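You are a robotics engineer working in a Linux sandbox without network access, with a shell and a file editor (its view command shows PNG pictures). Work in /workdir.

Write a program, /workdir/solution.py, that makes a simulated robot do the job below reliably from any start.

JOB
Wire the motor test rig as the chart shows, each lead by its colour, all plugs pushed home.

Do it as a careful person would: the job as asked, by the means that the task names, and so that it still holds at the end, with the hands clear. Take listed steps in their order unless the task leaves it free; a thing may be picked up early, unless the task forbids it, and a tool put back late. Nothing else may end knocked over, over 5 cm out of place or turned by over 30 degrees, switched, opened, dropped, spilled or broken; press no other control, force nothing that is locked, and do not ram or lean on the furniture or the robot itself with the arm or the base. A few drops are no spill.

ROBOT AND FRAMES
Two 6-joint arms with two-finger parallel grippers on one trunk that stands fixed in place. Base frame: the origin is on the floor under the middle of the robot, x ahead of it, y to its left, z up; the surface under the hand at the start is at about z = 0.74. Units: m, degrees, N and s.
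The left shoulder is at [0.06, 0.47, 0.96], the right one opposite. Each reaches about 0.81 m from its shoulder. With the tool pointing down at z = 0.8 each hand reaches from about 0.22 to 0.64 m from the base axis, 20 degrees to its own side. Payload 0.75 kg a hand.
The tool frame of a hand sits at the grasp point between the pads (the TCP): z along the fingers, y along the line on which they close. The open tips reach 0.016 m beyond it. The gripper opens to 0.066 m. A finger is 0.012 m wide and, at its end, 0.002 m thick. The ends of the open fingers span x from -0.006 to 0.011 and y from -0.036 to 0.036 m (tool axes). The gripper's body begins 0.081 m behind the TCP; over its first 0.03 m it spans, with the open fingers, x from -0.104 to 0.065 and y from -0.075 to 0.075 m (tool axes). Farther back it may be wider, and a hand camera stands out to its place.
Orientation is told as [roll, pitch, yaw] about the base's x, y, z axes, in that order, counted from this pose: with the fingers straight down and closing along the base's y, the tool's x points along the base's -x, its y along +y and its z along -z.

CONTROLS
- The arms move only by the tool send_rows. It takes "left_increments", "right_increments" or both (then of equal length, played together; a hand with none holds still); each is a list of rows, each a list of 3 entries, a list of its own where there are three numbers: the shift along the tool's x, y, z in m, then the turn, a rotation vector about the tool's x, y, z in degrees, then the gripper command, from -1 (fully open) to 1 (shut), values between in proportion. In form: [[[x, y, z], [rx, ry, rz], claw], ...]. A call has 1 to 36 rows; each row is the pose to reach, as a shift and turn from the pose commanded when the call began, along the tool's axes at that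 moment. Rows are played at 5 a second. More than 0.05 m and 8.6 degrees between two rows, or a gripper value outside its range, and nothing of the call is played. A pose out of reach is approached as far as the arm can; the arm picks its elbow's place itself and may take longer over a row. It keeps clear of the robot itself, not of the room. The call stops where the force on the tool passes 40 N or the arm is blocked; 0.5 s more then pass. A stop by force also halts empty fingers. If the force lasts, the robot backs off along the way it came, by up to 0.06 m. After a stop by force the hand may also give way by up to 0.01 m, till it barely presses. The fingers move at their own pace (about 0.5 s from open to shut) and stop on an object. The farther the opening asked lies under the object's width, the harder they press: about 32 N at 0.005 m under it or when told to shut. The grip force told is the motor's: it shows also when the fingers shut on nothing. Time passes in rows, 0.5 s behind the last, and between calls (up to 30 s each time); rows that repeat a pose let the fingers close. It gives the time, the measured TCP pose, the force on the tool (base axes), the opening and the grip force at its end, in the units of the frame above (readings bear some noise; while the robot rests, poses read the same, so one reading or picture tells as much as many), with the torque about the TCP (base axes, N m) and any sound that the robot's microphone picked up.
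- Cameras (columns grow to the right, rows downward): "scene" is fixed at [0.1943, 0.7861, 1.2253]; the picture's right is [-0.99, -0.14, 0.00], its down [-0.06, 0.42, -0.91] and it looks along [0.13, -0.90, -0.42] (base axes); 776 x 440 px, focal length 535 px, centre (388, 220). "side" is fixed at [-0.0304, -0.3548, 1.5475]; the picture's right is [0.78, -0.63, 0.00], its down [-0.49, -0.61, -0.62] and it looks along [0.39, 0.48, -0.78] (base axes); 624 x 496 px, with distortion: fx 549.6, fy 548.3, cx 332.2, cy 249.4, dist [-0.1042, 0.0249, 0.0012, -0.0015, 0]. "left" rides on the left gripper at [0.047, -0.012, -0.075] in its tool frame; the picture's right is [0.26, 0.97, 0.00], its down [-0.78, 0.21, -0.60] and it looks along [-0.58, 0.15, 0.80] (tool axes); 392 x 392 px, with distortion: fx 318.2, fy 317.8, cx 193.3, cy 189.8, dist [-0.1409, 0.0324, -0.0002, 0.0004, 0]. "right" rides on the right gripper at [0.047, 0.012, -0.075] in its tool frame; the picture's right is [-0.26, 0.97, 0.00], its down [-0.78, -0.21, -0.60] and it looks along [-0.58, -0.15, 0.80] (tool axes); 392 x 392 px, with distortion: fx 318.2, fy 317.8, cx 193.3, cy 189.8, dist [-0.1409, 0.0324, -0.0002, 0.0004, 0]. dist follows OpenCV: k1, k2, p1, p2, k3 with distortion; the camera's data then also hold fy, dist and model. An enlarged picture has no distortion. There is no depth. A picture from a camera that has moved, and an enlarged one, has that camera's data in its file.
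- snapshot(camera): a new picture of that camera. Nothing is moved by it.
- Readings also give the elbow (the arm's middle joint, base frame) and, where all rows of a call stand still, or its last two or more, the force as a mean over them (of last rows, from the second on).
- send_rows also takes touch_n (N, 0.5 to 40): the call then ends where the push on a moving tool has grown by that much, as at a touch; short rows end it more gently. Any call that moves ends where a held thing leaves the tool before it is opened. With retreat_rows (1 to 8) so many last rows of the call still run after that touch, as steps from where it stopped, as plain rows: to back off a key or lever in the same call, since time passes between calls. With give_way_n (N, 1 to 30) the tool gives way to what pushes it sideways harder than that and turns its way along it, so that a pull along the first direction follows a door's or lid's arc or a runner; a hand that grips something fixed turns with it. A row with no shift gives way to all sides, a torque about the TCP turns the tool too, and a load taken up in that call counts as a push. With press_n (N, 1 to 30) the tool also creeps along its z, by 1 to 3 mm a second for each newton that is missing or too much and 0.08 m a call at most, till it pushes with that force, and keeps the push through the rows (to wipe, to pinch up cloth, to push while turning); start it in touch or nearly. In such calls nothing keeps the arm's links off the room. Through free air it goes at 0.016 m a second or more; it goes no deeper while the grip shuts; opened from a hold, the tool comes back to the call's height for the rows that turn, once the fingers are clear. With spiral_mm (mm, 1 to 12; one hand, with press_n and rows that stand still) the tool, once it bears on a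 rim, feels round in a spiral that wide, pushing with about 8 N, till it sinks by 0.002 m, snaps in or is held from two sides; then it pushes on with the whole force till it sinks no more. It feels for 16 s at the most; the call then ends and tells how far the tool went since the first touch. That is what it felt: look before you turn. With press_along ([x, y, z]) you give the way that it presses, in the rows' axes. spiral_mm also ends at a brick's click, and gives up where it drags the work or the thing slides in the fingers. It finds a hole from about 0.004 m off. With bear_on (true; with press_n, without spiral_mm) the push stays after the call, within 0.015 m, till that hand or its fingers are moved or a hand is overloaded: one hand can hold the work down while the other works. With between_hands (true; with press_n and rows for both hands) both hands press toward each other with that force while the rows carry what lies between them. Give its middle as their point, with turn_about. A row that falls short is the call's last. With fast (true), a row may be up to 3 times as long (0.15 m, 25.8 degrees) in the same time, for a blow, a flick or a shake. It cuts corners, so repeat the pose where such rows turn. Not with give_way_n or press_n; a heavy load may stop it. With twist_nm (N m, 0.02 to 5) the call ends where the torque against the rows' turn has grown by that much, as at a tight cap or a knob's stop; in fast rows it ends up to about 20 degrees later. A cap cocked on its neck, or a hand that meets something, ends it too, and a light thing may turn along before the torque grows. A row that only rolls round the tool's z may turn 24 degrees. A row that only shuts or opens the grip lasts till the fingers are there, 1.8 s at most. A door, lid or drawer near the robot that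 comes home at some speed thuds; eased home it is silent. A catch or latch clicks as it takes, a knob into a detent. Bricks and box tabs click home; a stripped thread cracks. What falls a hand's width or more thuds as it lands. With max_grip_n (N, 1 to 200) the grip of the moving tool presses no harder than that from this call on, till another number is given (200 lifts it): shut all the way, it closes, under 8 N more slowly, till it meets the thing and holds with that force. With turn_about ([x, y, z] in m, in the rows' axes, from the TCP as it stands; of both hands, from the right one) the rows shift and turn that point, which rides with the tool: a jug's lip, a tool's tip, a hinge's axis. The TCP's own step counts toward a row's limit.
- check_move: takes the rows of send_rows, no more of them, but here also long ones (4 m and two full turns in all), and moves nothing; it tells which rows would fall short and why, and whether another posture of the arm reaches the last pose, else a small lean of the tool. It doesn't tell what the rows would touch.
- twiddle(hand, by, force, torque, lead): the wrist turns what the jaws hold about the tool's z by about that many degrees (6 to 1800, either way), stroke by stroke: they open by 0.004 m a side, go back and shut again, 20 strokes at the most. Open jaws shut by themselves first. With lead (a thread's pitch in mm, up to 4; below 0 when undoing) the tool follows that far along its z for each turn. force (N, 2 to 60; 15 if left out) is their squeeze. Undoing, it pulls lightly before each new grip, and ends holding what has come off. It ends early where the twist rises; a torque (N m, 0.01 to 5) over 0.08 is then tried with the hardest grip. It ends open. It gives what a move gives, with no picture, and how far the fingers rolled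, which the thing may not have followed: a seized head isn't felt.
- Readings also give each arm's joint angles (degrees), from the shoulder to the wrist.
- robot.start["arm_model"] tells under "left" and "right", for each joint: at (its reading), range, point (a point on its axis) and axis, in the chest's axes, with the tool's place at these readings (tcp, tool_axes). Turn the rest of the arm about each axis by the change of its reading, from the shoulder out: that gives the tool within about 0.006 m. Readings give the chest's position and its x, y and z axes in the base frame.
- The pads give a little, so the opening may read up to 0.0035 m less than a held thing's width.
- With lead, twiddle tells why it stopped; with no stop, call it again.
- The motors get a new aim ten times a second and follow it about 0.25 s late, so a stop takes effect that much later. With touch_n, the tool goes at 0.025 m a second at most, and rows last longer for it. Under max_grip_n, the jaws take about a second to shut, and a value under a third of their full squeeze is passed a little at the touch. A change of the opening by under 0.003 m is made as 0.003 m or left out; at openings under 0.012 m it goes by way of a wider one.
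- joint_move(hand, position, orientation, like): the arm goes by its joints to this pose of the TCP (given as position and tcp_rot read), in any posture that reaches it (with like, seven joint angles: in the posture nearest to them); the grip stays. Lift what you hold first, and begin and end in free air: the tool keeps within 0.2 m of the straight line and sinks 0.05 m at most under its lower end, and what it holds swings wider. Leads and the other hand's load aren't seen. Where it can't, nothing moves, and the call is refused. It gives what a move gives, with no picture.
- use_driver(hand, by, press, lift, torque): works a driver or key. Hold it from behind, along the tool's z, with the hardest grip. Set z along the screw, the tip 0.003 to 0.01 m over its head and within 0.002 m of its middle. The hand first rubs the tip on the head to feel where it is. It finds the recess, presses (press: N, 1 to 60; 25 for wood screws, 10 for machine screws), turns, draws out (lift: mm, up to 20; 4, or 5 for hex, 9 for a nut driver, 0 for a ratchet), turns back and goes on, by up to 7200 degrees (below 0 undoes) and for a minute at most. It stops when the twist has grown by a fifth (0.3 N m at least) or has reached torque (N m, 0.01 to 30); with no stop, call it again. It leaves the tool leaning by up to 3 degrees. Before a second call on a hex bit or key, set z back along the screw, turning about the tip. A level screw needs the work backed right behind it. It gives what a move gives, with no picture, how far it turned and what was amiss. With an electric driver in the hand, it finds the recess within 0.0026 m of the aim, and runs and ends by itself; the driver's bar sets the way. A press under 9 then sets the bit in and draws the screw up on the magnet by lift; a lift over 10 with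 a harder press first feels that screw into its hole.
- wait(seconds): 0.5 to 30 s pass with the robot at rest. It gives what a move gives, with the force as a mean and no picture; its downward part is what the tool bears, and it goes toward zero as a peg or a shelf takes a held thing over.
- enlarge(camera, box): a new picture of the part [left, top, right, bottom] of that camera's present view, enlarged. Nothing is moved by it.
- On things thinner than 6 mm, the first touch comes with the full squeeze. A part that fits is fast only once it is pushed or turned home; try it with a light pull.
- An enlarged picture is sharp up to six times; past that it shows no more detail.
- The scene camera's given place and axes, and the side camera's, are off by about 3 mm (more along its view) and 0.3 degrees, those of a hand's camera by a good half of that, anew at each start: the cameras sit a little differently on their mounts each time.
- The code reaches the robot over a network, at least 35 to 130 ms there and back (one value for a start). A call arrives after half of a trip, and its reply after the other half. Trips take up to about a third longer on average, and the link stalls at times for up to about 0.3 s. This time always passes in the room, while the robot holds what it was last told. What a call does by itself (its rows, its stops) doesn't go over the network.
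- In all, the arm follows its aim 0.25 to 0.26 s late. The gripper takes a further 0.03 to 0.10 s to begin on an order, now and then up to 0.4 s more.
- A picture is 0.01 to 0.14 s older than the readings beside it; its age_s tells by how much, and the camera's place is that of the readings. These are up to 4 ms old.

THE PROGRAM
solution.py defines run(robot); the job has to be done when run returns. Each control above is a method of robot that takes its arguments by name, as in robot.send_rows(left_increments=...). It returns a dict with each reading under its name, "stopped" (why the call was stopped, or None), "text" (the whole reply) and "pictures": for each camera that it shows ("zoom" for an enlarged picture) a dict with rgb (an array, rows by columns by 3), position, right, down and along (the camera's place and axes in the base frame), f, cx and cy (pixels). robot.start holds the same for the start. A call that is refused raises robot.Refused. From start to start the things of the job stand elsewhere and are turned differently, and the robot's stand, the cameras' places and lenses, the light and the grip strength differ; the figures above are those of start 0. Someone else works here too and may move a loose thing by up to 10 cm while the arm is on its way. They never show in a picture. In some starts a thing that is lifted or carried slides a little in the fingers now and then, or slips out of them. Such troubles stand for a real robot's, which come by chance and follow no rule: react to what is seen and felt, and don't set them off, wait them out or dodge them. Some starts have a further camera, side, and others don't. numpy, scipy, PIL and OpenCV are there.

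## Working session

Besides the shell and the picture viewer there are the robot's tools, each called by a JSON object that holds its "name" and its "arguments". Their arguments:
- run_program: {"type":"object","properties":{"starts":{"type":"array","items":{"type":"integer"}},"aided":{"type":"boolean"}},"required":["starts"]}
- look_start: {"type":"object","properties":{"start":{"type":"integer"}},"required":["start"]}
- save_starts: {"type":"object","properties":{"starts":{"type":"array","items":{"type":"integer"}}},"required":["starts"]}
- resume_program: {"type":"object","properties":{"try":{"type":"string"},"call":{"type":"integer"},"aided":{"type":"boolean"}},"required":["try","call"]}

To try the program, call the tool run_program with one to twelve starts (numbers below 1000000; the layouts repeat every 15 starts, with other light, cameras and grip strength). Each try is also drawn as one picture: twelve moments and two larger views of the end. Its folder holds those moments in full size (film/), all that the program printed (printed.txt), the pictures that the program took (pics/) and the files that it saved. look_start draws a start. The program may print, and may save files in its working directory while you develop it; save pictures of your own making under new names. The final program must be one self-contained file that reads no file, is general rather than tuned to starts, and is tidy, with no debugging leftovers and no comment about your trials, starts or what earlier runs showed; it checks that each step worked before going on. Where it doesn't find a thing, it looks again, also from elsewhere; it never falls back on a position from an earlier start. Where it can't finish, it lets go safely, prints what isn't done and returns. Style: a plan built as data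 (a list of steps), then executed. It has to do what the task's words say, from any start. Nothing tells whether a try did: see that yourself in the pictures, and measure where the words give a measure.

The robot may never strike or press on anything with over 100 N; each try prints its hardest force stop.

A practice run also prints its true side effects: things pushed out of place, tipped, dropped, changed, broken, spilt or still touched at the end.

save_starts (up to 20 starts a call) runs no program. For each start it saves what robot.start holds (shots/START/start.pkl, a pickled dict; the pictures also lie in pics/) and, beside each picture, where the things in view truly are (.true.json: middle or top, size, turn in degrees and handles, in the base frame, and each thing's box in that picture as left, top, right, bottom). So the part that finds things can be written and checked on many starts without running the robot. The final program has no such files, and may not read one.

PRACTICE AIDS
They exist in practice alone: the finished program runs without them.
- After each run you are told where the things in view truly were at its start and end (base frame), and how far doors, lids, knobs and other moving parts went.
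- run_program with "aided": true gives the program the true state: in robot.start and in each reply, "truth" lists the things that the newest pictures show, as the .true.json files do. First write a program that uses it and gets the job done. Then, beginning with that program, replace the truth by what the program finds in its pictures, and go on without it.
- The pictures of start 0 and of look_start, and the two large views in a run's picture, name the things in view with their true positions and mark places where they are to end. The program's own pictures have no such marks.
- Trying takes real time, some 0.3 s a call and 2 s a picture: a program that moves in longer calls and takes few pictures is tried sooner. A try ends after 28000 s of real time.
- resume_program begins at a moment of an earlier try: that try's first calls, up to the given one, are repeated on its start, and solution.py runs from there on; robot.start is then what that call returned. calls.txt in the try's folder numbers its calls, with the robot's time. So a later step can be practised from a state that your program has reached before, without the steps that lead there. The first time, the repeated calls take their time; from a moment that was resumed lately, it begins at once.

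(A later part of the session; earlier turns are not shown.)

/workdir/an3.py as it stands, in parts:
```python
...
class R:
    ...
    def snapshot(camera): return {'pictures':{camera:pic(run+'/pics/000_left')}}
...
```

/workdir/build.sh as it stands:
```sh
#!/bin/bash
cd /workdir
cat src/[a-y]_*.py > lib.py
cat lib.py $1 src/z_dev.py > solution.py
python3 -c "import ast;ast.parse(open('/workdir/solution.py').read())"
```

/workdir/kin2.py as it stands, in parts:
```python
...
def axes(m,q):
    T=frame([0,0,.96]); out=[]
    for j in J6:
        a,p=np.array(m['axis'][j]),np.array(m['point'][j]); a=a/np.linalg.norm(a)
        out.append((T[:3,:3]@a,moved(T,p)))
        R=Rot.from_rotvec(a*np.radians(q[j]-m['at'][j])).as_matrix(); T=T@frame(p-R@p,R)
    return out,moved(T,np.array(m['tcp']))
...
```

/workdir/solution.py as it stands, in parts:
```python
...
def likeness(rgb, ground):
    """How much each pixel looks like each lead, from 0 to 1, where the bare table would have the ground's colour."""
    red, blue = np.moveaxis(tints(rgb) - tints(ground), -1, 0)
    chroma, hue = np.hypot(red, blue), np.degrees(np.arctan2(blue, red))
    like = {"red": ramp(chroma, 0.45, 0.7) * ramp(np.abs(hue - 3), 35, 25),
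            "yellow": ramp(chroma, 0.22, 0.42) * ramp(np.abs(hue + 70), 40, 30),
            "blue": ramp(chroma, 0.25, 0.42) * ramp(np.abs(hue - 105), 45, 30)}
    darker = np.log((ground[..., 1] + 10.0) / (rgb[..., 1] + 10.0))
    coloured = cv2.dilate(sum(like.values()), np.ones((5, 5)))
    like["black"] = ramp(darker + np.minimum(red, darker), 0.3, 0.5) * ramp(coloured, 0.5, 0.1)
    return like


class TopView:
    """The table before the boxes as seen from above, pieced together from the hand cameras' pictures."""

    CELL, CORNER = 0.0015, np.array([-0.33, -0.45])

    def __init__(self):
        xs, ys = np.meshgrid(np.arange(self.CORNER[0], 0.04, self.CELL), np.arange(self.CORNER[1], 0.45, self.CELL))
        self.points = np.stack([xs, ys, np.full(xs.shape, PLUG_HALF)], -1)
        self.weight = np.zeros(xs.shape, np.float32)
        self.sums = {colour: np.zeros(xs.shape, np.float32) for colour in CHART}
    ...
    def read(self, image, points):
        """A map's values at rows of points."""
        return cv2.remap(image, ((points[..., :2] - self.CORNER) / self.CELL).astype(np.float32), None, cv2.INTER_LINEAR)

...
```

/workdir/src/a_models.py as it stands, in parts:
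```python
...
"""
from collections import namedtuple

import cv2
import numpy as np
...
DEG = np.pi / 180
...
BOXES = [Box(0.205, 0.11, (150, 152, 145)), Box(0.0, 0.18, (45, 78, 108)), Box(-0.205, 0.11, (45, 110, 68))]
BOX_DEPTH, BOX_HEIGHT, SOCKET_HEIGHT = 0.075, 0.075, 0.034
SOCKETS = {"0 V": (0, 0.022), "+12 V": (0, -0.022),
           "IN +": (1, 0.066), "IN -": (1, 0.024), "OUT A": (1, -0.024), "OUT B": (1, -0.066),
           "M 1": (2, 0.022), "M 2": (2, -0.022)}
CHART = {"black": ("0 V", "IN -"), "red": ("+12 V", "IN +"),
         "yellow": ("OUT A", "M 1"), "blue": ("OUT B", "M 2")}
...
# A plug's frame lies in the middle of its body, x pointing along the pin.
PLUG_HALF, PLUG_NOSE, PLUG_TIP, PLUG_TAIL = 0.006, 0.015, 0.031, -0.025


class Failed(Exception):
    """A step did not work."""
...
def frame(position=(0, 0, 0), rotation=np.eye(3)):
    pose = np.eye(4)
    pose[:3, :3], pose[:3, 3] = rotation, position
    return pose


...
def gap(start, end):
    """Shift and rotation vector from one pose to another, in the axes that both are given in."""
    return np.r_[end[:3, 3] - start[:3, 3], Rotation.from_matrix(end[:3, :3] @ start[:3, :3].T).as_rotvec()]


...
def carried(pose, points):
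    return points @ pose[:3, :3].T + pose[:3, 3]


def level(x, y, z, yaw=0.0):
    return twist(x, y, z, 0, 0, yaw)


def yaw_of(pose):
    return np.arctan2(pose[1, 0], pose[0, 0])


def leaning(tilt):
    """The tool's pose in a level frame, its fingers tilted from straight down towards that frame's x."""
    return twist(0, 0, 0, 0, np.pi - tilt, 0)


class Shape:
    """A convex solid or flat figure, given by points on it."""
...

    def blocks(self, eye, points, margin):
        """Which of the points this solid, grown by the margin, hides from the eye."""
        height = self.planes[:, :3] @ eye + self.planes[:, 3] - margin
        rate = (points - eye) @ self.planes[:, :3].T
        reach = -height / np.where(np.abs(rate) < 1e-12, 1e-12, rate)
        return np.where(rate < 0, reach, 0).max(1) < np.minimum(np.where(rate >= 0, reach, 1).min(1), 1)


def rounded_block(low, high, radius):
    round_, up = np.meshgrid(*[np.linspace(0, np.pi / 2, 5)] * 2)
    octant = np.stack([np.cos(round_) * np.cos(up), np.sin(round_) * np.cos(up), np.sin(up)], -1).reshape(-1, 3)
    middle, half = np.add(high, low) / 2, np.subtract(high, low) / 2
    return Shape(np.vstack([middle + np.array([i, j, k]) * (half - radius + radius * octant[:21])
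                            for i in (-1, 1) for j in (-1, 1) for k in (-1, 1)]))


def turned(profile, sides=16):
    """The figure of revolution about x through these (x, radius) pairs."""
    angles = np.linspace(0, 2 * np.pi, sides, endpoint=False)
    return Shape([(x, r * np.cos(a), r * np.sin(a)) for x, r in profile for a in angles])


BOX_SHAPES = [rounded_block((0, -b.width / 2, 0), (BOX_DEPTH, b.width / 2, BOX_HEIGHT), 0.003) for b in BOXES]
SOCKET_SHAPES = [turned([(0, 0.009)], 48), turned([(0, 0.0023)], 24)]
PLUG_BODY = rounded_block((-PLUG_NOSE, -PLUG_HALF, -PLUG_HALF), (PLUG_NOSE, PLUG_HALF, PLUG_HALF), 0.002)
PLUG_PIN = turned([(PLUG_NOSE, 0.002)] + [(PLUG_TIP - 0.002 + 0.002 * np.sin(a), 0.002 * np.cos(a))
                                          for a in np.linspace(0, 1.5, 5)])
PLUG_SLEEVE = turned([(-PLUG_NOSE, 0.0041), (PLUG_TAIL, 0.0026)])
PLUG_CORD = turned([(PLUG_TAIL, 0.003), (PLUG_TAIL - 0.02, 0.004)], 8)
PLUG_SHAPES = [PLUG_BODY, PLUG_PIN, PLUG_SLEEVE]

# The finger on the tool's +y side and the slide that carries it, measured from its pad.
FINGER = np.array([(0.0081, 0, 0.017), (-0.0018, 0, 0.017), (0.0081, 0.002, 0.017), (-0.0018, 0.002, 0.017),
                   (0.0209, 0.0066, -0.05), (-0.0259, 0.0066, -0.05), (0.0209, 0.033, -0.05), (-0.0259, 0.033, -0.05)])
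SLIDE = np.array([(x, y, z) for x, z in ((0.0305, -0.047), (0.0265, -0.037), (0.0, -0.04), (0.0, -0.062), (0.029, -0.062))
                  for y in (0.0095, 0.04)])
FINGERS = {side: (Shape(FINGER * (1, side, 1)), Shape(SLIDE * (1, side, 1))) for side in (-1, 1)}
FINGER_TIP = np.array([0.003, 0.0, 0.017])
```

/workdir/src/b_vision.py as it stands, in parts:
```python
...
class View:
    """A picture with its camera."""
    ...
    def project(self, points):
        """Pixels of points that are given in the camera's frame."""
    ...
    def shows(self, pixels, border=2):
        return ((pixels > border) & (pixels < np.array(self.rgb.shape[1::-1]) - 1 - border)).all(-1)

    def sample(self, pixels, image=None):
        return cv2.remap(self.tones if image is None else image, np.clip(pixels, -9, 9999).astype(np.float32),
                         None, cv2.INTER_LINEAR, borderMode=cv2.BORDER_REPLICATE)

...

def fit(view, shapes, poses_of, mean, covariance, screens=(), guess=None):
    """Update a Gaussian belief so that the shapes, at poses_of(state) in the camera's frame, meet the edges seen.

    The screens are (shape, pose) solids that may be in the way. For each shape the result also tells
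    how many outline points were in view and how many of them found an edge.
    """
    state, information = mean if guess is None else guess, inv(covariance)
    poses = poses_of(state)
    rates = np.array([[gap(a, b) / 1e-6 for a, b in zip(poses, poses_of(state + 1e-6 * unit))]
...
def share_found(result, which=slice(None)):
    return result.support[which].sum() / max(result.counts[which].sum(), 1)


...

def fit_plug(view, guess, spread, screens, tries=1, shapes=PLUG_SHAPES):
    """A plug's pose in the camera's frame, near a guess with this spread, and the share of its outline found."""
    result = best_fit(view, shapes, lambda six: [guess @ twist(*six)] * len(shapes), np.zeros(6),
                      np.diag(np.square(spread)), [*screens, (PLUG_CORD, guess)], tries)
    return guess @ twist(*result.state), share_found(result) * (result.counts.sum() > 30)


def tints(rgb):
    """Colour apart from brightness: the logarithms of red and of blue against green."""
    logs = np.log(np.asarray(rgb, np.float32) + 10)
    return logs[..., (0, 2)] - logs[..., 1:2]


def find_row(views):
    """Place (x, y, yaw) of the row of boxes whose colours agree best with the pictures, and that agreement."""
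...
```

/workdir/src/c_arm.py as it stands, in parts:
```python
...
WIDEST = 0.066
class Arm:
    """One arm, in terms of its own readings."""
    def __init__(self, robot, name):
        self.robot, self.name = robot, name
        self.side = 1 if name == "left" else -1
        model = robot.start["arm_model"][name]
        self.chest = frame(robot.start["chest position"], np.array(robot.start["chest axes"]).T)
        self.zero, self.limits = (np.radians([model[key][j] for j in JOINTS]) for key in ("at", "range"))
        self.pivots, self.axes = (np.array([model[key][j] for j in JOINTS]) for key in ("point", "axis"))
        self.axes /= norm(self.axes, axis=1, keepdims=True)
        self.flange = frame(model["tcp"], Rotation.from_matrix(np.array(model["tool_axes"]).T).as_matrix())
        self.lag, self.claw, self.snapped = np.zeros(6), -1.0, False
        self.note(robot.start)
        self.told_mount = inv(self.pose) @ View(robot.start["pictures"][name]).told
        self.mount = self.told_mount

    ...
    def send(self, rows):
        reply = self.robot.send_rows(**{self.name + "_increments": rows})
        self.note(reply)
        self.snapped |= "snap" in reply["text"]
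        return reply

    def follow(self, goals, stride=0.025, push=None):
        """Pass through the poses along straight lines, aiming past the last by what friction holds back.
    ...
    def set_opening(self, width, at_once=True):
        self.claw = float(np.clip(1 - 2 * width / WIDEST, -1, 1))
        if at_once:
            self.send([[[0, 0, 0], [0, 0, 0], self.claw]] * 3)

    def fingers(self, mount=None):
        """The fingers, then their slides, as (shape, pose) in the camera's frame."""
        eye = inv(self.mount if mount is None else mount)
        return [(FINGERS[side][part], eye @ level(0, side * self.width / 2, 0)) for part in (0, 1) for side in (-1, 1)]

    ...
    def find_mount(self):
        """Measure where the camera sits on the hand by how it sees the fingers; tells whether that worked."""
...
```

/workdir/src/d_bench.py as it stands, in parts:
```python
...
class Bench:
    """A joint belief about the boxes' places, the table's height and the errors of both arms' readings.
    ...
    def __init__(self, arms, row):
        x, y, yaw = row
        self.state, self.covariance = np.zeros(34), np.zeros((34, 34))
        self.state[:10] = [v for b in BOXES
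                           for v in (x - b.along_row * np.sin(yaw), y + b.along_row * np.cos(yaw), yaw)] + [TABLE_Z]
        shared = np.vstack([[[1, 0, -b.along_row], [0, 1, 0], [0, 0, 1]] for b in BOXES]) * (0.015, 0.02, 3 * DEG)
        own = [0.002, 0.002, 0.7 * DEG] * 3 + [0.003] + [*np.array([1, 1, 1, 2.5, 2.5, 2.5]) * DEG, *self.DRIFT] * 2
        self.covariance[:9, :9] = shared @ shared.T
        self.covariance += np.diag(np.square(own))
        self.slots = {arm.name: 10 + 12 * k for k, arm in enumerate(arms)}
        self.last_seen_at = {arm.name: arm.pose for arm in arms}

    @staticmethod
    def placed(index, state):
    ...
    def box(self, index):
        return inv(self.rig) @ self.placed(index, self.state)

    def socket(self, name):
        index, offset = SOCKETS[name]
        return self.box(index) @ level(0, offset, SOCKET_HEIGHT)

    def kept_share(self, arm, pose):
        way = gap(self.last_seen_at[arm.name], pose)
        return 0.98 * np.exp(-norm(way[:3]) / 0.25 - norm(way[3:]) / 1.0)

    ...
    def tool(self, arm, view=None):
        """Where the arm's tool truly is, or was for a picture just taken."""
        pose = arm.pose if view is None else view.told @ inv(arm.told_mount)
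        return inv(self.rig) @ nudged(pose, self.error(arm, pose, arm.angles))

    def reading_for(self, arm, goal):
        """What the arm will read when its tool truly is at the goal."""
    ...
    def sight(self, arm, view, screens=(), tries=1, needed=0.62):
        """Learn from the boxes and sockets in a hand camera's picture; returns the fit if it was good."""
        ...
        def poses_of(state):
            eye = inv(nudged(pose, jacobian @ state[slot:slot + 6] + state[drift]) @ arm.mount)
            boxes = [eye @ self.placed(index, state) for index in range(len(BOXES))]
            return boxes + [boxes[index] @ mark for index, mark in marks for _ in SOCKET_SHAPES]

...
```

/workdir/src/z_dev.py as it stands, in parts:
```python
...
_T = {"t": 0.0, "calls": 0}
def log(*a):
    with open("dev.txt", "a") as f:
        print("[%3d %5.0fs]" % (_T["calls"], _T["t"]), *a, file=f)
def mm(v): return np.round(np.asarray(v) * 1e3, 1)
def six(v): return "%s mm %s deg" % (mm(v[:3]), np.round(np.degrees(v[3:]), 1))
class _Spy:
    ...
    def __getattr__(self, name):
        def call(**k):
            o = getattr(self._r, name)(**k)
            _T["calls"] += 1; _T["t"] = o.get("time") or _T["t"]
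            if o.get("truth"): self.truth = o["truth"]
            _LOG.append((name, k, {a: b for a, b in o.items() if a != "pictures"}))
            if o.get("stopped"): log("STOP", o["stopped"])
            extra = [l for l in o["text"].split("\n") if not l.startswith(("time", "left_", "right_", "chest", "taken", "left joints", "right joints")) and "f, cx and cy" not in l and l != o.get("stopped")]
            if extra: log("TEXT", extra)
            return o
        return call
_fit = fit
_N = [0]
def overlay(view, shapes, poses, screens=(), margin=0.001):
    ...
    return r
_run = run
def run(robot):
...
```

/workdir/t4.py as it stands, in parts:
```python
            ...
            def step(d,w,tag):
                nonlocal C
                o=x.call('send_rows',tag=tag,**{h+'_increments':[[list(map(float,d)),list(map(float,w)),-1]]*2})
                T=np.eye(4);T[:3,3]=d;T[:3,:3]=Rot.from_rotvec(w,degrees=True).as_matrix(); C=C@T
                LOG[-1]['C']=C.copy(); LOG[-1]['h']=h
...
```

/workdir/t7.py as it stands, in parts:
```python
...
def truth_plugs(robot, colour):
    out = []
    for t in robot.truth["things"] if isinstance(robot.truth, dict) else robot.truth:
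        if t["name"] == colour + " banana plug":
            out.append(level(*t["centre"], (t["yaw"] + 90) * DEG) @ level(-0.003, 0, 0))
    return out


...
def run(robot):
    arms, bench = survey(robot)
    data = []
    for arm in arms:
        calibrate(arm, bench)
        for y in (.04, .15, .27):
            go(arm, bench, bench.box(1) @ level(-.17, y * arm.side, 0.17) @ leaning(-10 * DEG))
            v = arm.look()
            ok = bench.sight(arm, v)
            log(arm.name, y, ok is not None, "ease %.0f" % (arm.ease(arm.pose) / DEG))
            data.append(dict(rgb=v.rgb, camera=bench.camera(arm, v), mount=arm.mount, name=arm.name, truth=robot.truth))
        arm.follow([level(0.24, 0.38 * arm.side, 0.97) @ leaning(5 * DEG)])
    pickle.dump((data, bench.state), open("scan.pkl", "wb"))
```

```bash
cd /workdir && python3 - <<'EOF'
p='src/c_arm.py'; s=open(p).read()
s=s.replace('''self.snapped |= "snap" in reply["text"]''','''self.snapped |= "snap" in str(reply.get("heard"))''')
open(p,'w').write(s)
p='src/d_bench.py'; s=open(p).read()
s=s.replace('''        self.last_seen_at = {arm.name: arm.pose for arm in arms}
''','''        self.last_seen_at = {arm.name: arm.pose for arm in arms}
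        self.filled = set()
''')
s=s.replace('''    def kept_share(self''','''    def seat(self, name):
        """The pose of a plug that is home in a socket."""
        return self.socket(name) @ level(-HOME, 0, 0)

    def seated_solids(self, camera, but=None):
        """The plugs in the sockets, as (shape, pose) in the camera's frame."""
        return [(shape, inv(camera) @ self.seat(name)) for name in self.filled - {but}
                for shape in (PLUG_BODY, PLUG_SLEEVE, PLUG_CORD)]

    def room(self, tool, opening, but=None):
        """How far a hand at this pose stays from the boxes and the plugs in them."""
        points = np.vstack([carried(self.box(index), skin) for index, skin in enumerate(BOX_SKINS)]
                           + [carried(self.seat(name), PLUG_SKIN) for name in self.filled - {but}])
        parts = [(PALM, tool)] + [(shape, tool @ level(0, side * opening / 2, 0))
                                  for side in (-1, 1) for shape in FINGERS[side]]
        return min(shape.distance(carried(inv(pose), points)) for shape, pose in parts)

    def kept_share(self''')
open(p,'w').write(s)
p='src/a_models.py'; s=open(p).read()
s=s.replace('''PLUG_HALF, PLUG_NOSE, PLUG_TIP, PLUG_TAIL = 0.006, 0.015, 0.031, -0.025
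''','''PLUG_HALF, PLUG_NOSE, PLUG_TIP, PLUG_TAIL = 0.006, 0.015, 0.031, -0.025
HOME = 0.012        # how far that middle lies before the box when the plug is home
''')
s=s.replace('''    def blocks(self, eye''','''    def distance(self, points):
        """About how far outside this solid the nearest of the points lies."""
        return (points @ self.planes[:, :3].T + self.planes[:, 3]).max(1).min()

    def blocks(self, eye''')
s=s.replace('''def rounded_block(low''','''def lattice(low, high, step):
    """Points that fill a block, or a rectangle or line where it has no thickness."""
    sides = [np.linspace(a, b, int(np.ceil(abs(b - a) / step)) + 1) for a, b in zip(low, high)]
    return np.stack(np.meshgrid(*sides), -1).reshape(-1, 3)


def rounded_block(low''')
s=s.replace('''PLUG_SHAPES = [PLUG_BODY, PLUG_PIN, PLUG_SLEEVE]
''','''PLUG_SHAPES = [PLUG_BODY, PLUG_PIN, PLUG_SLEEVE]

# What a hand must not touch: a box's front, the fittings on its top, a plug.
BOX_SKINS = [np.vstack([lattice((0, -b.width / 2, 0), (0, b.width / 2, BOX_HEIGHT), 0.006),
                        lattice((0.015, -b.width / 2, 0.075), (BOX_DEPTH, b.width / 2, 0.105), 0.02)]) for b in BOXES]
PLUG_SKIN = np.vstack([lattice((-PLUG_NOSE, -PLUG_HALF, -PLUG_HALF), (PLUG_NOSE, PLUG_HALF, PLUG_HALF), 0.006),
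                       PLUG_SLEEVE.points[::4]])
''')
s=s.replace('''FINGER_TIP = np.array([0.003, 0.0, 0.017])
''','''FINGER_TIP = np.array([0.003, 0.0, 0.017])
PALM = Shape(np.vstack([lattice((-0.104, -0.075, -0.2), (0.065, 0.075, -0.081), 1),
                        lattice((0.03, -0.03, -0.068), (0.065, 0.03, -0.068), 1)]))
''')
open(p,'w').write(s)
EOF
cat > src/e_topview.py <<'EOF'


# ---------------------------------------------------------------- the leads on the table

def ramp(value, low, high):
    return np.clip((value - low) / (high - low), 0, 1)


def patch(x0, x1, y0, y1):
    return lattice((x0, y0, 0), (x1, y1, 0), 0.002)


def likeness(rgb, ground):
    """How much each pixel looks like each lead, from 0 to 1, where the bare table would have the ground's colour."""
    red, blue = np.moveaxis(tints(rgb) - tints(ground), -1, 0)
    chroma, hue = np.hypot(red, blue), np.degrees(np.arctan2(blue, red))
    like = {"red": ramp(chroma, 0.45, 0.7) * ramp(np.abs(hue - 3), 35, 25),
            "yellow": ramp(chroma, 0.2, 0.34) * ramp(np.abs(hue + 70), 40, 30),
            "blue": ramp(chroma, 0.25, 0.42) * ramp(np.abs(hue - 105), 45, 30)}
    darker = np.log((ground[..., 1] + 10.0) / (rgb[..., 1] + 10.0))
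    coloured = cv2.dilate(sum(like.values()), np.ones((5, 5)))
    like["black"] = ramp(darker + np.minimum(red, darker), 0.3, 0.5) * ramp(coloured, 0.5, 0.1)
    return like


Sighting = namedtuple("Sighting", "view camera solids")


class TopView:
    """The table before the boxes as seen from above, pieced together from the hand cameras' pictures."""

    CELL, CORNER = 0.0015, np.array([-0.33, -0.45])

    def __init__(self):
        xs, ys = np.meshgrid(np.arange(self.CORNER[0], 0.04, self.CELL), np.arange(self.CORNER[1], 0.45, self.CELL))
        self.points = np.stack([xs, ys, np.full(xs.shape, PLUG_HALF)], -1)
        self.weight = np.zeros(xs.shape, np.float32)
        self.sums = {colour: np.zeros(xs.shape, np.float32) for colour in CHART}
        self.sightings = []

    def add(self, sighting):
        """Take in a picture, less what the solids in it hide."""
        view, camera, solids = sighting
        free = np.full(view.rgb.shape[:2], 255, np.uint8)
        for shape, pose in solids:
            outline = view.project(carried(pose, view.outline(shape, pose)[0]))
            if len(outline):
                cv2.fillPoly(free, [np.round(outline).astype(np.int32)], 0)
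        points = carried(inv(camera), self.points)
        pixels = view.project(points)
        seen = view.shows(pixels) & (points[..., 2] > 0.01) & (view.sample(pixels, cv2.erode(free, np.ones((7, 7)))) == 255)
        share = seen.astype(np.float32)
        rgb = view.sample(pixels, cv2.GaussianBlur(view.rgb, (0, 0), 0.7))
        around = cv2.GaussianBlur(np.dstack([rgb, np.ones_like(share)]) * share[..., None], (0, 0), 8)
        rgb = np.where(seen[..., None], rgb, around[..., :3] / (around[..., 3:] + 1e-6)).astype(np.uint8)
        self.weight += share
        for colour, like in likeness(rgb, cv2.medianBlur(rgb, 33)).items():
            self.sums[colour] += like * share
        self.sightings.append(sighting)

    def map(self, colour):
        return self.sums[colour] / np.maximum(self.weight, 1)

    def read(self, image, points):
        """A map's values at rows of points."""
        return cv2.remap(image, ((points[..., :2] - self.CORNER) / self.CELL).astype(np.float32), None, cv2.INTER_LINEAR)

    def share(self, colours, pose, *rectangle):
        """How much of a rectangle in the frame of a pose is taken up by leads of these colours."""
        return sum(self.read(self.map(colour), carried(pose, patch(*rectangle))[None]).mean() for colour in colours)

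    def blobs(self, colour, count):
        """Poses and scores of the patches of a colour that are most like a lying plug, at most so many."""
        image = self.map(colour)
        thick = cv2.GaussianBlur(image, (0, 0), 0.003 / self.CELL)
        spots = self.points[thick > max(0.4, np.sort(thick, None)[-2500])]
        if not len(spots):
            return []
        headings, scores = np.arange(-180, 180, 4) * DEG, []
        for heading in headings:
            def cover(*rectangle):
                return self.read(image, spots[:, None] + carried(level(0, 0, 0, heading), patch(*rectangle))).mean(1)

            corners = [cover(0, end * 0.013, side * 0.003, side * 0.005) for end in (-1, 1) for side in (-1, 1)]
            bare = (cover(-0.014, 0.014, 0.011, 0.013) + cover(-0.014, 0.014, -0.013, -0.011)
                    + cover(-0.032, -0.02, 0.006, 0.008) + cover(-0.032, -0.02, -0.008, -0.006)
                    + 2 * cover(0.019, 0.027, -0.005, 0.005))
            scores.append(0.6 * np.mean(corners, 0) + 0.4 * np.min(corners, 0)
                          + 0.3 * cover(-0.036, -0.016, -0.001, 0.001) - 0.2 * bare)
        scores, found = np.array(scores), []
        while len(found) < count and scores.max() > 0.3:
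            turn, spot = np.unravel_index(scores.argmax(), scores.shape)
            found.append((level(*spots[spot], headings[turn]), scores.max()))
            x, y, _ = carried(inv(found[-1][0]), spots).T
            scores[:, (np.abs(x + 0.005) < 0.03) & (np.abs(y) < 0.009)] = 0
        return found

    def plugs(self, colour, count):
        """Poses and scores of the likeliest lying plugs of a colour, judged by both their patch and their outline."""
        found = []
        for blob, score in self.blobs(colour, count + 3):
            fits = [(0.0, blob)]
            for view, camera, solids in self.sightings:
                if view.shows(view.project(carried(inv(camera) @ blob, PLUG_SKIN)), 8).all():
                    for guess in (blob, blob @ level(0, 0, 0, np.pi)):
                        pose, share = fit_plug(view, inv(camera) @ guess, SCANNED, solids)
                        fits.append((share - 0.1 * (guess is not blob), camera @ pose))
            share, pose = max(fits, key=lambda pair: pair[0])
            log("   cand", colour, mm(blob[:2, 3]), "%.0f blob %.2f" % (yaw_of(blob) / DEG, score), np.round([f[0] for f in fits[1:]], 2), truth_gap(pose, colour))  # dev
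            found.append((level(*pose[:2, 3], PLUG_HALF, yaw_of(pose)), (min(score, 1) + share) / 2))
        return sorted(found, key=lambda pair: -pair[1])[:count]
EOF
cat > src/f_hand.py <<'EOF'


# ---------------------------------------------------------------- handling plugs

OPENING, HOVER, CARRY_HEIGHT = 0.024, 0.06, 0.06


def grip_pose(tilt, along=-0.003, rise=0.0):
    """The tool's pose in the frame of a plug that it holds, with the fingertips just clear of the table."""
    return level(along, 0, rise - PLUG_HALF + 0.002 + 0.005 * abs(np.sin(tilt))) @ leaning(tilt) @ frame(-FINGER_TIP)


def drawn_back(tool, distance):
    return tool @ level(0, 0, -distance)


def raised(pose, height):
    """The pose, lifted to this height if it is lower."""
    return level(0, 0, max(0, height - pose[2, 3])) @ pose


class Hand:
    """An arm that moves in the rig's frame. While it holds a plug, held is that plug's pose in the tool's frame."""

    def __init__(self, arm, bench):
        self.arm, self.bench, self.held = arm, bench, None

    @property
    def pose(self):
        return self.bench.tool(self.arm)

    def ease(self, *goals):
        return min(self.arm.ease(self.bench.rig @ goal) for goal in goals)

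    def go(self, *goals, stride=0.025, within=0.008):
        """Move the tool through the poses, and on to the last until it is there."""
        for _ in range(3):
            ran = self.arm.follow([self.bench.reading_for(self.arm, goal) for goal in goals], stride)
            if self.held is not None and self.arm.width < 0.006:
                self.held = None
                raise Failed("the plug slipped out of the fingers")
            if not ran:
                raise Failed("the %s arm was stopped" % self.arm.name)
            miss, goals = gap(self.pose, goals[-1]), goals[-1:]
            log("   go", self.arm.name, mm(goals[-1][:3, 3]), "miss", six(miss), np.round(self.arm.angles / DEG), self.arm.force)  # dev
            if norm(miss[:3]) < within and norm(miss[3:]) < 2 * DEG:
                return
        if norm(miss[:3]) > 0.01 or norm(miss[3:]) > 5 * DEG:
            raise Failed("the %s arm does not get there" % self.arm.name)

    def travel(self, goal):
        """Move the empty hand over the leads to a pose."""
        self.go(raised(self.pose, 0.1), raised(goal, 0.1), goal, stride=0.035)

    def move_plug(self, *poses, **options):
        self.go(*[pose @ inv(self.held) for pose in poses], **options)

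    def look(self, around=None, size=200, but=None, **options):
        """Take a picture, enlarged about a point if one is given, and learn from the boxes in it."""
        arm, bench = self.arm, self.bench
        view = arm.look(None if around is None else carried(inv(self.pose @ arm.mount), around), size)
        screens = bench.seated_solids(bench.tool(arm, view) @ arm.mount, but)
        if self.held is not None:
            screens += [(shape, inv(arm.mount) @ self.held) for shape in (*PLUG_SHAPES, PLUG_CORD)]
        self.sighted = bench.sight(arm, view, screens, **options) is not None
        camera = bench.tool(arm, view) @ arm.mount
        boxes = [(shape, inv(camera) @ bench.box(index)) for index, shape in enumerate(BOX_SHAPES)]
        return Sighting(view, camera, arm.fingers() + bench.seated_solids(camera, but) + boxes)

    def take(self, plug, grip, colour, socket=None):
        """Close the fingers on a plug that lies on the table, or sticks in the given socket."""
        self.arm.set_opening(OPENING, at_once=False)
        self.travel(drawn_back(plug @ grip, HOVER))
        for distance in (0.022, 0.0):
            whole = self.look(but=socket)
            view, camera, solids = self.look(plug[:3, 3], but=socket)
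            seen, share = fit_plug(view, inv(camera) @ plug, LYING, solids[:-len(BOXES)], tries=4)
            top = TopView()
            top.add(whole)
            tint = top.share([colour], camera @ seen, -0.012, 0.012, -0.004, 0.004)
            log("  lying %.2f tint %.2f" % (share, tint), six(gap(plug, camera @ seen)), "z", mm((camera @ seen)[2, 3]), truth_gap(camera @ seen, colour))  # dev
            if socket is None and (share < 0.45 or tint < 0.25):
                raise Failed("the %s plug is not where it was seen" % colour)
            if share >= 0.45:
                plug = level(*(camera @ seen)[:3, 3], yaw_of(camera @ seen))
            self.go(drawn_back(plug @ grip, distance), stride=0.008, within=0.003)
        self.arm.set_opening(0)
        log("  width", self.arm.width)  # dev
        if not 0.009 < self.arm.width < 0.0128:
            raise Failed("the fingers closed on %s" % ("nothing" if self.arm.width < 0.01 else "more than the plug"))
        self.held = inv(grip)

    def check_hold(self, view):
        """Measure how the plug sits in the fingers."""
        guess = inv(self.arm.mount) @ self.held
        pose, share = max((fit_plug(view, guess, HELD * scale, self.arm.fingers(), tries) for scale, tries in ((0.5, 1), (1.5, 6))),
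                          key=lambda pair: pair[1])
        log("  held %.2f" % share, six(gap(np.eye(4), inv(self.held) @ self.arm.mount @ pose)), truth_gap(self.pose @ self.arm.mount @ pose))  # dev
        if share > 0.5:
            self.held = self.arm.mount @ pose
        return share > 0.5

    def carry(self, goal, via_y=None):
        """Lift the plug and bring it over a pose, first to the side and then ahead, so that its twin stays behind."""
        start = self.pose @ self.held
        start = level(*start[:3, 3], yaw_of(start))
        clear = level(min(0, -0.072 - start[0, 3]), 0, 0.004) @ start
        self.move_plug(clear, raised(clear, 0.035), stride=0.012)
        self.check_hold(self.look((self.pose @ self.held)[:3, 3]).view)
        x, y = min(goal[0, 3], -0.072), goal[1, 3] if via_y is None else via_y
        self.move_plug(raised(clear, CARRY_HEIGHT), level(min(clear[0, 3], x), y, CARRY_HEIGHT, yaw_of(goal)),
                       level(x, y, CARRY_HEIGHT, yaw_of(goal)), level(x, goal[1, 3], CARRY_HEIGHT, yaw_of(goal)), goal,
                       stride=0.02)

    def tip_error(self, name):
        """Where the pin's tip is and how it is turned, in the frame of a socket."""
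        return gap(np.eye(4), inv(self.bench.socket(name)) @ self.pose @ self.held @ level(PLUG_TIP, 0, 0))

    def line_up(self, name):
        """Bring the pin's tip just before the socket's hole."""
        for count, distance in enumerate((0.012, 0.004, 0.004, 0.004, 0.004, 0.004)):
            self.look()
            view = self.look(carried(self.pose @ self.held, np.array([PLUG_NOSE, 0, 0]))).view
            sure = self.check_hold(view) and self.sighted
            error = self.tip_error(name)
            log("  tip", six(error), sure)  # dev
            if count > 1 and sure and norm(error[1:3]) < 0.0015 and error[0] > -0.007:
                return
            if self.bench.room(self.bench.seat(name) @ inv(self.held), self.arm.width) < 0.002:
                raise Failed("the plug sits badly in the fingers")
            self.move_plug(self.bench.socket(name) @ level(-PLUG_TIP - distance, 0, 0), stride=0.008)

    def press(self, name, force):
        """Push the held plug straight along the socket's axis."""
        arm, bench = self.arm, self.bench
        depth = self.tip_error(name)[0] + 0.001 * (force > 1)
        goal = bench.reading_for(arm, bench.socket(name) @ level(depth - PLUG_TIP, 0, 0) @ inv(self.held))
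        push = (bench.rig @ bench.socket(name))[:3, 0] * force
        lever = goal[:3, :3] @ carried(self.held, np.array([PLUG_TIP, 0, 0]))
        ran = arm.follow([goal], 0.003, np.r_[push, np.cross(lever, push)])
        log("  press", force, six(self.tip_error(name)), arm.force, arm.width, arm.snapped)  # dev
        return ran

    def push_home(self, name):
        """Push ever harder till the plug snaps in or it is plain that it has missed the hole; tells if it snapped."""
        self.arm.snapped = False
        for force in (2, 4, 7, 10, 14, 18, 22, 25, 28, 31):
            if not self.press(name, force) or self.arm.snapped or (force >= 10 and self.tip_error(name)[0] < 0.005):
                break
        self.press(name, force / 2)
        self.press(name, 0.5)
        return self.arm.snapped

    def insert(self, name):
        for _ in range(3):
            self.line_up(name)
            self.move_plug(self.bench.socket(name) @ level(0.002 - PLUG_TIP, 0, 0), stride=0.004)
            if self.push_home(name):
                return
            self.move_plug(self.bench.socket(name) @ level(-PLUG_TIP - 0.025, 0, 0), stride=0.006)
        raise Failed("the plug does not go into %s" % name)

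    def let_go(self):
        self.held = None
        self.arm.set_opening(OPENING)
        self.go(drawn_back(self.pose, HOVER), stride=0.015)

    def lay_down(self, spot):
        self.move_plug(raised(self.pose @ self.held, 0.03), raised(spot, 0.03), stride=0.02)
        self.move_plug(raised(spot, PLUG_HALF + 0.001), stride=0.008)
        self.let_go()

    def shortfall(self, name):
        """How far the plug in a socket is seen to be from home, or None if none is seen there."""
        seat = self.bench.seat(name)
        view, camera, solids = self.look(seat[:3, 3], 160)
        others = self.arm.fingers() + self.bench.seated_solids(camera, but=name)
        collar = [(SOCKET_COLLAR, inv(camera) @ self.bench.socket(name))]
        pose, share = fit_plug(view, inv(camera) @ seat, SEATED, others + collar, 4, [PLUG_BODY, PLUG_SLEEVE])
        log("  seated %s %.2f" % (name, share), six(gap(np.eye(4), inv(seat) @ camera @ pose)), self.sighted, truth_gap(seat))  # dev
        return -(inv(seat) @ camera @ pose)[0, 3] if share > 0.5 else None
EOF
cat > src/g_job.py <<'EOF'


# ---------------------------------------------------------------- the job

STATIONS = (0.27, 0.15, 0.04, -0.04, -0.15, -0.27)
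LEG = 0.125         # from the back of a plug to the middle of its lead


def parking_pose(arm):
    return level(0.24, 0.38 * arm.side, 0.97) @ leaning(5 * DEG)


class Job:
    """The steps that a plan is made of."""

    def __init__(self, robot):
        self.robot, self.arms = robot, [Arm(robot, "left"), Arm(robot, "right")]
        self.bench, self.hands, self.busy, self.last_seen = None, [], None, {}

    def use(self, hand):
        """Park the hand that has been at work, unless it is this one."""
        if self.busy not in (None, hand):
            self.busy.arm.set_opening(WIDEST, at_once=False)
            self.busy.arm.follow([self.bench.rig @ raised(self.busy.pose, 0.14), parking_pose(self.busy.arm)], 0.04)
        self.busy = hand
        return hand

    def park(self):
        self.use(None)

    def find_rig(self):
        for arm in self.arms:
            arm.follow([parking_pose(arm)], 0.04)
            arm.find_mount()
        cameras = [name for name in ("scene", "side") if name in self.robot.start["pictures"]]
        row, agreement = find_row([View(self.robot.snapshot(camera=name)["pictures"][name]) for name in cameras])
        log("row", row, agreement)  # dev
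        self.bench = Bench(self.arms, row)
        self.hands = [Hand(arm, self.bench) for arm in self.arms]
        _T["bench"] = self.bench  # dev

    def calibrate(self, side):
        """Let a hand look at the boxes from several places, to learn the errors of its arm's readings."""
        hand, own, good = self.use(self.hands[side < 0]), 1 - side, 0
        for index, back, y, z, tilt, yaw in ((own, 0.14, 0, 0.13, 25, 0), (own, 0.09, -0.02, 0.07, 30, 0),
                                             (1, 0.15, 0.09, 0.12, 30, -10), (1, 0.11, 0.04, 0.07, 33, 0)):
            goal = self.bench.box(index) @ level(-back, y * side, z, yaw * side * DEG) @ leaning(tilt * DEG)
            while hand.ease(goal) < 0 and goal[1, 3] * side < 0.2 and index == 1:
                goal = level(0, 0.02 * side, 0) @ goal
            hand.go(goal, stride=0.035)
            hand.look(tries=12, needed=0.62 if good else 0.75)
            good += hand.sighted
        if good < 2:
            raise Failed("the %s hand does not see the boxes" % hand.arm.name)

    def scan(self, top, y, back=0.17):
        goal = level(-back, y, 0.17) @ leaning(-10 * DEG)
        hand = self.use(max(self.hands, key=lambda hand: min(hand.ease(goal), 5 * DEG) + 1e-3 * (hand is self.busy)))
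        hand.arm.set_opening(WIDEST, at_once=False)
        hand.travel(goal)
        top.add(hand.look())
        save_top(top)  # dev

    def survey(self):
        top = TopView()
        for y in STATIONS[::-1]:
            self.scan(top, y)
        self.last_seen = {colour: [pose for pose, score in top.plugs(colour, 2)] for colour in CHART}

    def find_loose(self, colour):
        """The plugs of a colour that lie on the table, from left to right, and the map that shows them."""
        count, top, found = len(set(CHART[colour]) - self.bench.filled), TopView(), []
        near = np.mean([pose[1, 3] for pose in self.last_seen[colour] or map(self.bench.socket, CHART[colour])])
        places = [(np.clip(near, -0.3, 0.3), 0.17)] + [(y, back) for back in (0.17, 0.24)
                                                       for y in sorted(STATIONS, key=lambda y: abs(y - near))]
        for place in places:
            self.scan(top, *place)
            found = top.plugs(colour, count)
            if sum(score > 0.65 for _, score in found) == count:
                break
        plugs = sorted([pose for pose, score in found if score > 0.45], key=lambda pose: -pose[1, 3])
        if not plugs:
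            raise Failed("no loose %s plug is to be seen" % colour)
        self.last_seen[colour] = plugs
        return plugs, top

    def choose_grip(self, plug, top, goal, tilts):
        """The hand and grip that best take a plug to a goal, or None if there is none."""
        options = []
        for tilt in np.radians(tilts):
            for along in (-0.003, -0.008, 0.002):
                grip = grip_pose(tilt, along)
                room = min(self.bench.room(drawn_back(plug @ grip, back), OPENING) for back in (0, 0.02, 0.04, HOVER))
                clutter = sum(top.share(CHART, plug, along - 0.012, along + 0.006, side * 0.01, side * 0.016) for side in (-1, 1))
                if room > 0.001:
                    options.append((grip, clutter * 30 + abs(along + 0.003) * 500 + abs(tilt / DEG - 30) * 0.3 + max(0, 5 - room * 1000)))
        best = None
        for grip, cost in sorted(options, key=lambda pair: pair[1]):
            for hand in self.hands:
                ease = hand.ease(plug @ grip, drawn_back(plug @ grip, HOVER), goal @ grip, goal @ level(-0.05, 0, 0) @ grip) / DEG
                if ease > -3 and (best is None or min(ease, 10) - cost > best[0]):
                    best = min(ease, 10) - cost, hand, grip, ease
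            if best and best[0] > 10 - cost:
                break
        log("choose", best and ("%.1f" % best[0], best[1].arm.name, "ease %.0f" % best[3], "tilt %.0f" % (np.arcsin(best[2][0, 2]) / DEG), mm(carried(best[2], FINGER_TIP))), len(options))  # dev
        return best and best[1:3]

    def handy_spots(self, plug, name, top):
        """Free places to lay a plug on its way to a socket, the best first."""
        middle = inv(self.bench.rig)[1, 3]
        spots = [level(x, y + shift, PLUG_HALF, yaw * DEG) for x in (-0.1, -0.13, -0.16) for shift in (0, -0.025, 0.025)
                 for y in (plug[1, 3], middle, self.bench.socket(name)[1, 3]) for yaw in (0, -45, 45)]
        return sorted(spots, key=lambda spot: top.share(CHART, spot, -0.025, 0.03, -0.018, 0.018) + abs(yaw_of(spot)) / 4
                      + norm(gap(plug, spot)[:3]))

    def bring_within_reach(self, plug, colour, name, top):
        """Lay a plug where it can be taken straight to its socket."""
        for spot in self.handy_spots(plug, name, top):
            if max(hand.ease(spot @ grip_pose(30 * DEG), self.bench.seat(name) @ grip_pose(30 * DEG)) for hand in self.hands) > 3 * DEG:
                choice = self.choose_grip(plug, top, spot, (30, 20, 10, 0, 40))
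                if choice:
                    log("relay to", mm(spot[:3, 3]), yaw_of(spot) / DEG)  # dev
                    hand = self.use(choice[0])
                    hand.take(plug, choice[1], colour)
                    hand.carry(raised(spot, 0.03))
                    hand.lay_down(spot)
                    self.last_seen[colour] = [spot]
                    return
        raise Failed("the %s plug lies where no hand can take it" % colour)

    def connect(self, colour, name):
        """Put one of a lead's plugs into a socket: the left one of two into the lead's left socket."""
        log("=== connect", colour, name)  # dev
        end, seat = CHART[colour].index(name), self.bench.seat(name)
        for _ in range(3):
            plugs, top = self.find_loose(colour)
            plug = plugs.pop(-end)
            choice = self.choose_grip(plug, top, seat, (30, 25, 35, 20, 40, 45))
            if choice:
                break
            self.bring_within_reach(plug, colour, name, top)
        else:
            raise Failed("the %s plug cannot be brought to %s" % (colour, name))
        hand, side = self.use(choice[0]), 1 - 2 * end
        hand.take(plug, choice[1], colour)
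        via_y = side * max(side * seat[1, 3], side * plugs[0][1, 3] + 0.12) if plugs and plugs[0][0, 3] - plug[0, 3] > -0.06 and plug[0, 3] < -0.08 else None
        if via_y is not None and hand.ease(level(-0.072, via_y, CARRY_HEIGHT) @ choice[1]) < 0:
            via_y = None
        hand.carry(self.bench.socket(name) @ level(-PLUG_TIP - 0.03, 0, 0), via_y)
        hand.insert(name)
        self.bench.filled.add(name)
        if plugs:
            self.last_seen[colour] = [level(0, np.clip(plugs[0][1, 3], seat[1, 3] - 0.18, seat[1, 3] + 0.18), 0)]
        hand.let_go()
        hand.look()
        hand.shortfall(name)

    def recover(self):
        """Lay down what the working hand holds, and draw it back."""
        hand = self.busy
        if hand is not None and hand.held is not None:
            x, y, _ = (hand.pose @ hand.held)[:3, 3]
            hand.lay_down(level(min(x, -0.11), y, PLUG_HALF, yaw_of(hand.pose @ hand.held)))
        elif hand is not None and hand.pose[2, 3] < 0.07:
            hand.let_go()

    def wiring_order(self):
        """The (colour, socket) pairs in an order in which finished leads cover the fewest loose plugs."""
        ys = {name: self.bench.socket(name)[1, 3] for name in SOCKETS}

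        def cover(colour, plug):
            left, right = (ys[name] for name in CHART[colour])
            vertex = (-0.05 - np.sqrt(LEG ** 2 - ((left - right) / 2) ** 2), (left + right) / 2)
            corners = np.array([(0, left), (-0.05, left), vertex, (-0.05, right), (0, right)], np.float32)
            inside = cv2.pointPolygonTest(corners, tuple(plug[:2, 3]), True)
            return ramp(abs(inside), 0.035, 0.01) + 0.3 * (inside > 0)

        def strain(colour, end):
            plugs = sorted(pose[1, 3] for pose in self.last_seen[colour])
            spread = (1 - 2 * end) * (ys[CHART[colour][end]] - plugs[-end]) if plugs else 0
            return max(3 * (0.13 - spread), spread - 0.13)

        order = min(permutations(CHART), key=lambda order: sum(
            cover(first, plug) for first, later in combinations(order, 2) for plug in self.last_seen[later]))
        return [(colour, CHART[colour][end]) for colour in order for end in sorted((0, 1), key=lambda end: strain(colour, end))]


def execute(job, plan):
    """Run the steps in turn, each up to four times; returns those that failed."""
    failed = []
    for step, *arguments in plan:
        for _ in range(4):
            try:
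                step(job, *arguments)
                break
            except Failed as trouble:
                log("FAILED", step.__name__, arguments, trouble)  # dev
                reason = trouble
                job.recover()
        else:
            failed.append((step, *arguments))
            print("not done:", step.__name__, *arguments, "-", reason)
    return failed


def run(robot):
    job = Job(robot)
    execute(job, [(Job.find_rig,), (Job.calibrate, 1), (Job.calibrate, -1), (Job.survey,)])
    plan = [(Job.connect, colour, name) for colour, name in job.wiring_order()]
    log("plan", [p[1:] for p in plan])  # dev
    execute(job, plan + [(Job.park,)])
EOF
python3 - <<'EOF'
p='/workdir/src/a_models.py'; s=open(p).read()
s=s.replace("from collections import namedtuple\n","from collections import namedtuple\nfrom itertools import combinations, permutations\n")
s=s.replace('''PLUG_BODY = ''','''SOCKET_COLLAR = turned([(-0.0015, 0.012), (0.02, 0.012)])
PLUG_BODY = ''',1)
open(p,'w').write(s)
p='/workdir/src/b_vision.py'; s=open(p).read()
s=s.replace('''def fit_plug(view''','''# How far a plug may be from where it is expected, along and about its own axes.
SCANNED = np.array([0.004, 0.002, 0.001, 2 * DEG, 2 * DEG, 5 * DEG])
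LYING = np.array([0.004, 0.004, 0.002, 2 * DEG, 2 * DEG, 5 * DEG])
HELD = np.array([0.003, 0.0005, 0.002, 1.5 * DEG, 5 * DEG, 2 * DEG])
SEATED = np.array([0.004, 0.0005, 0.0005, 3 * DEG, 1 * DEG, 1 * DEG])


def fit_plug(view''')
open(p,'w').write(s)
p='/workdir/src/z_dev.py'; s=open(p).read()
s=s.replace('''            if o.get("truth"): self.truth = o["truth"]
''','''            if o.get("truth"): self.truth = _T["truth"] = o["truth"]
''')
s=s.replace('''_fit = fit
''','''def truth_plugs(colour=None):
    t = _T.get("truth") or []
    t = t["things"] if isinstance(t, dict) else t
    return [inv(_T["bench"].rig) @ level(*a["centre"], (a["yaw"] + 90) * DEG) @ level(-0.003, 0, 0) for a in t
            if "banana" in a["name"] and (colour is None or a["name"].startswith(colour))]
def truth_gap(pose, colour=None):
    T = truth_plugs(colour)
    if not T: return ""
    g = min((gap(t, pose) for t in T), key=lambda g: norm(g[:3]))
    return "TRUE%s %.0f" % (np.round(g[:3] * 1e3).astype(int), g[5] / DEG)
def save_top(top):
    os.makedirs("tops", exist_ok=True)
    cls = sum(top.map(c)[..., None] * np.array(k) for c, k in dict(red=(0, 0, 255), yellow=(0, 255, 255), blue=(255, 80, 0), black=(255, 255, 255)).items()).clip(0, 255).astype(np.uint8)
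    cls[top.weight == 0] = 60
    cv2.imwrite("tops/%03d.png" % _T["calls"], np.ascontiguousarray(cls.transpose(1, 0, 2)[::-1, ::-1]))
    v, cam, solids = top.sightings[-1]
    pickle.dump(dict(view={k: x for k, x in vars(v).items() if k != "tones"}, camera=cam, solids=[(s.points, p) for s, p in solids], n=len(top.sightings),
                     truth={c: truth_plugs(c) for c in CHART}, filled=set(_T["bench"].filled), rig=_T["bench"].rig), open("tops/%03d.pkl" % _T["calls"], "wb"))
_fit = fit
''')
a=s.index('def fit(view, shapes'); b=s.index('_run = run')
s=s[:a]+'''_best_fit = best_fit
def best_fit(view, shapes, poses_of, mean, covariance, screens, tries):
    r = _best_fit(view, shapes, poses_of, mean, covariance, screens, tries)
    if sys._getframe(2).f_code.co_name == "plugs": return r
    _N[0] += 1
    kind = "box" if len(shapes) > 5 else "plug"
    os.makedirs("fits", exist_ok=True)
    name = "fits/%03d_%03d_%s" % (_T["calls"], _N[0], kind)
    cv2.imwrite(name + ".jpg", overlay(view, shapes, poses_of(r.state), screens, 0.0008), [cv2.IMWRITE_JPEG_QUALITY, 70])
    log("   fit", name[5:], "%.2f of %d" % (share_found(r), r.counts.sum()), ("%s/%s" % (r.support.astype(int), r.counts.astype(int))) if kind == "plug" else "")
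    return r
'''+s[b:]
s=s.replace('''_LOG.append((name, k, {a: b for a, b in o.items() if a != "pictures"}))''','''_LOG.append((name, k, {a: b for a, b in o.items() if a not in ("pictures", "text")}))''')
open(p,'w').write(s)
EOF
./build.sh /dev/null; python3 -c "import solution"; python3 -m pyflakes solution.py 2>/dev/null | head; df -h /workdir | tail -1
```

```text
/dev/vda        252G  2.0G   80G   3% /
```

{"name": "run_program", "arguments": {"starts": [0], "aided": true}}

```text
start 0: the program ran to its end; ended at 513 s after 345 calls; force stops 0; side effects: rig yellow lead a is still touched; rig blue lead is still touched; picture: runs/013_start0/film.png
truly, at the start (base frame, m): black test lead middle [0.238, 0.041, 0.743]; black banana plug middle [0.322, 0.092, 0.746], turned -74.0 degrees; black banana plug middle [0.337, 0.042, 0.746], turned -74.0 degrees; red test lead middle [0.239, 0.265, 0.743]; red banana plug middle [0.337, 0.282, 0.746], turned -95.0 degrees; red banana plug middle [0.332, 0.23, 0.746], turned -95.0 degrees; yellow test lead middle [0.268, -0.193, 0.743]; yellow banana plug middle [0.351, -0.138, 0.746], turned -72.0 degrees; yellow banana plug middle [0.367, -0.187, 0.746], turned -72.0 degrees; blue test lead middle [0.29, -0.096, 0.743]; blue banana plug middle [0.36, -0.026, 0.746], turned -61.0 degrees; blue banana plug middle [0.386, -0.072, 0.746], turned -61.0 degrees; wiring chart middle [0.668, 0.005, 0.873], turned -90.0 degrees; blue resistor block middle [0.362, -0.448, 0.765], turned -90.0 degrees; transistor block middle [0.432, -0.448, 0.766], turned -90.0 degrees
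truly, at the end (base frame, m): black test lead middle [0.375, 0.167, 0.76]; black banana plug middle [0.45, 0.267, 0.774], turned -89.0 degrees; black banana plug middle [0.45, 0.064, 0.774], turned -90.0 degrees; red test lead middle [0.36, 0.163, 0.759]; red banana plug middle [0.45, 0.223, 0.774], turned -90.0 degrees; red banana plug middle [0.45, 0.106, 0.774], turned -90.0 degrees; yellow test lead middle [0.263, -0.055, 0.75]; yellow banana plug middle [0.337, 0.02, 0.772], turned -89.0 degrees; yellow banana plug middle [0.357, -0.149, 0.746], turned -124.0 degrees; blue test lead middle [0.365, -0.055, 0.777]; blue banana plug middle [0.367, -0.007, 0.748], turned -117.0 degrees; blue banana plug middle [0.449, -0.184, 0.774], turned -99.0 degrees; wiring chart middle [0.668, 0.005, 0.873], turned -90.0 degrees
^^^^^^^^^^^^^^^^^^^^^^^^^^^^^^^^^^^^^^^^^^
  File "solution.py", line 879, in lay_down
    self.move_plug(raised(self.pose @ self.held, 0.03), raised(spot, 0.03), stride=0.02)
    ~~~~~~~~~~~~~~^^^^^^^^^^^^^^^^^^^^^^^^^^^^^^^^^^^^^^^^^^^^^^^^^^^^^^^^^^^^^^^^^^^^^^
  File "solution.py", line 766, in move_plug
    self.go(*[pose @ inv(self.held) for pose in poses], **options)
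    ~~~~~~~^^^^^^^^^^^^^^^^^^^^^^^^^^^^^^^^^^^^^^^^^^^^^^^^^^^^^^^
  File "solution.py", line 759, in go
    raise Failed("the %s arm does not get there" % self.arm.name)
<run_path>.Failed: the right arm does not get there
```

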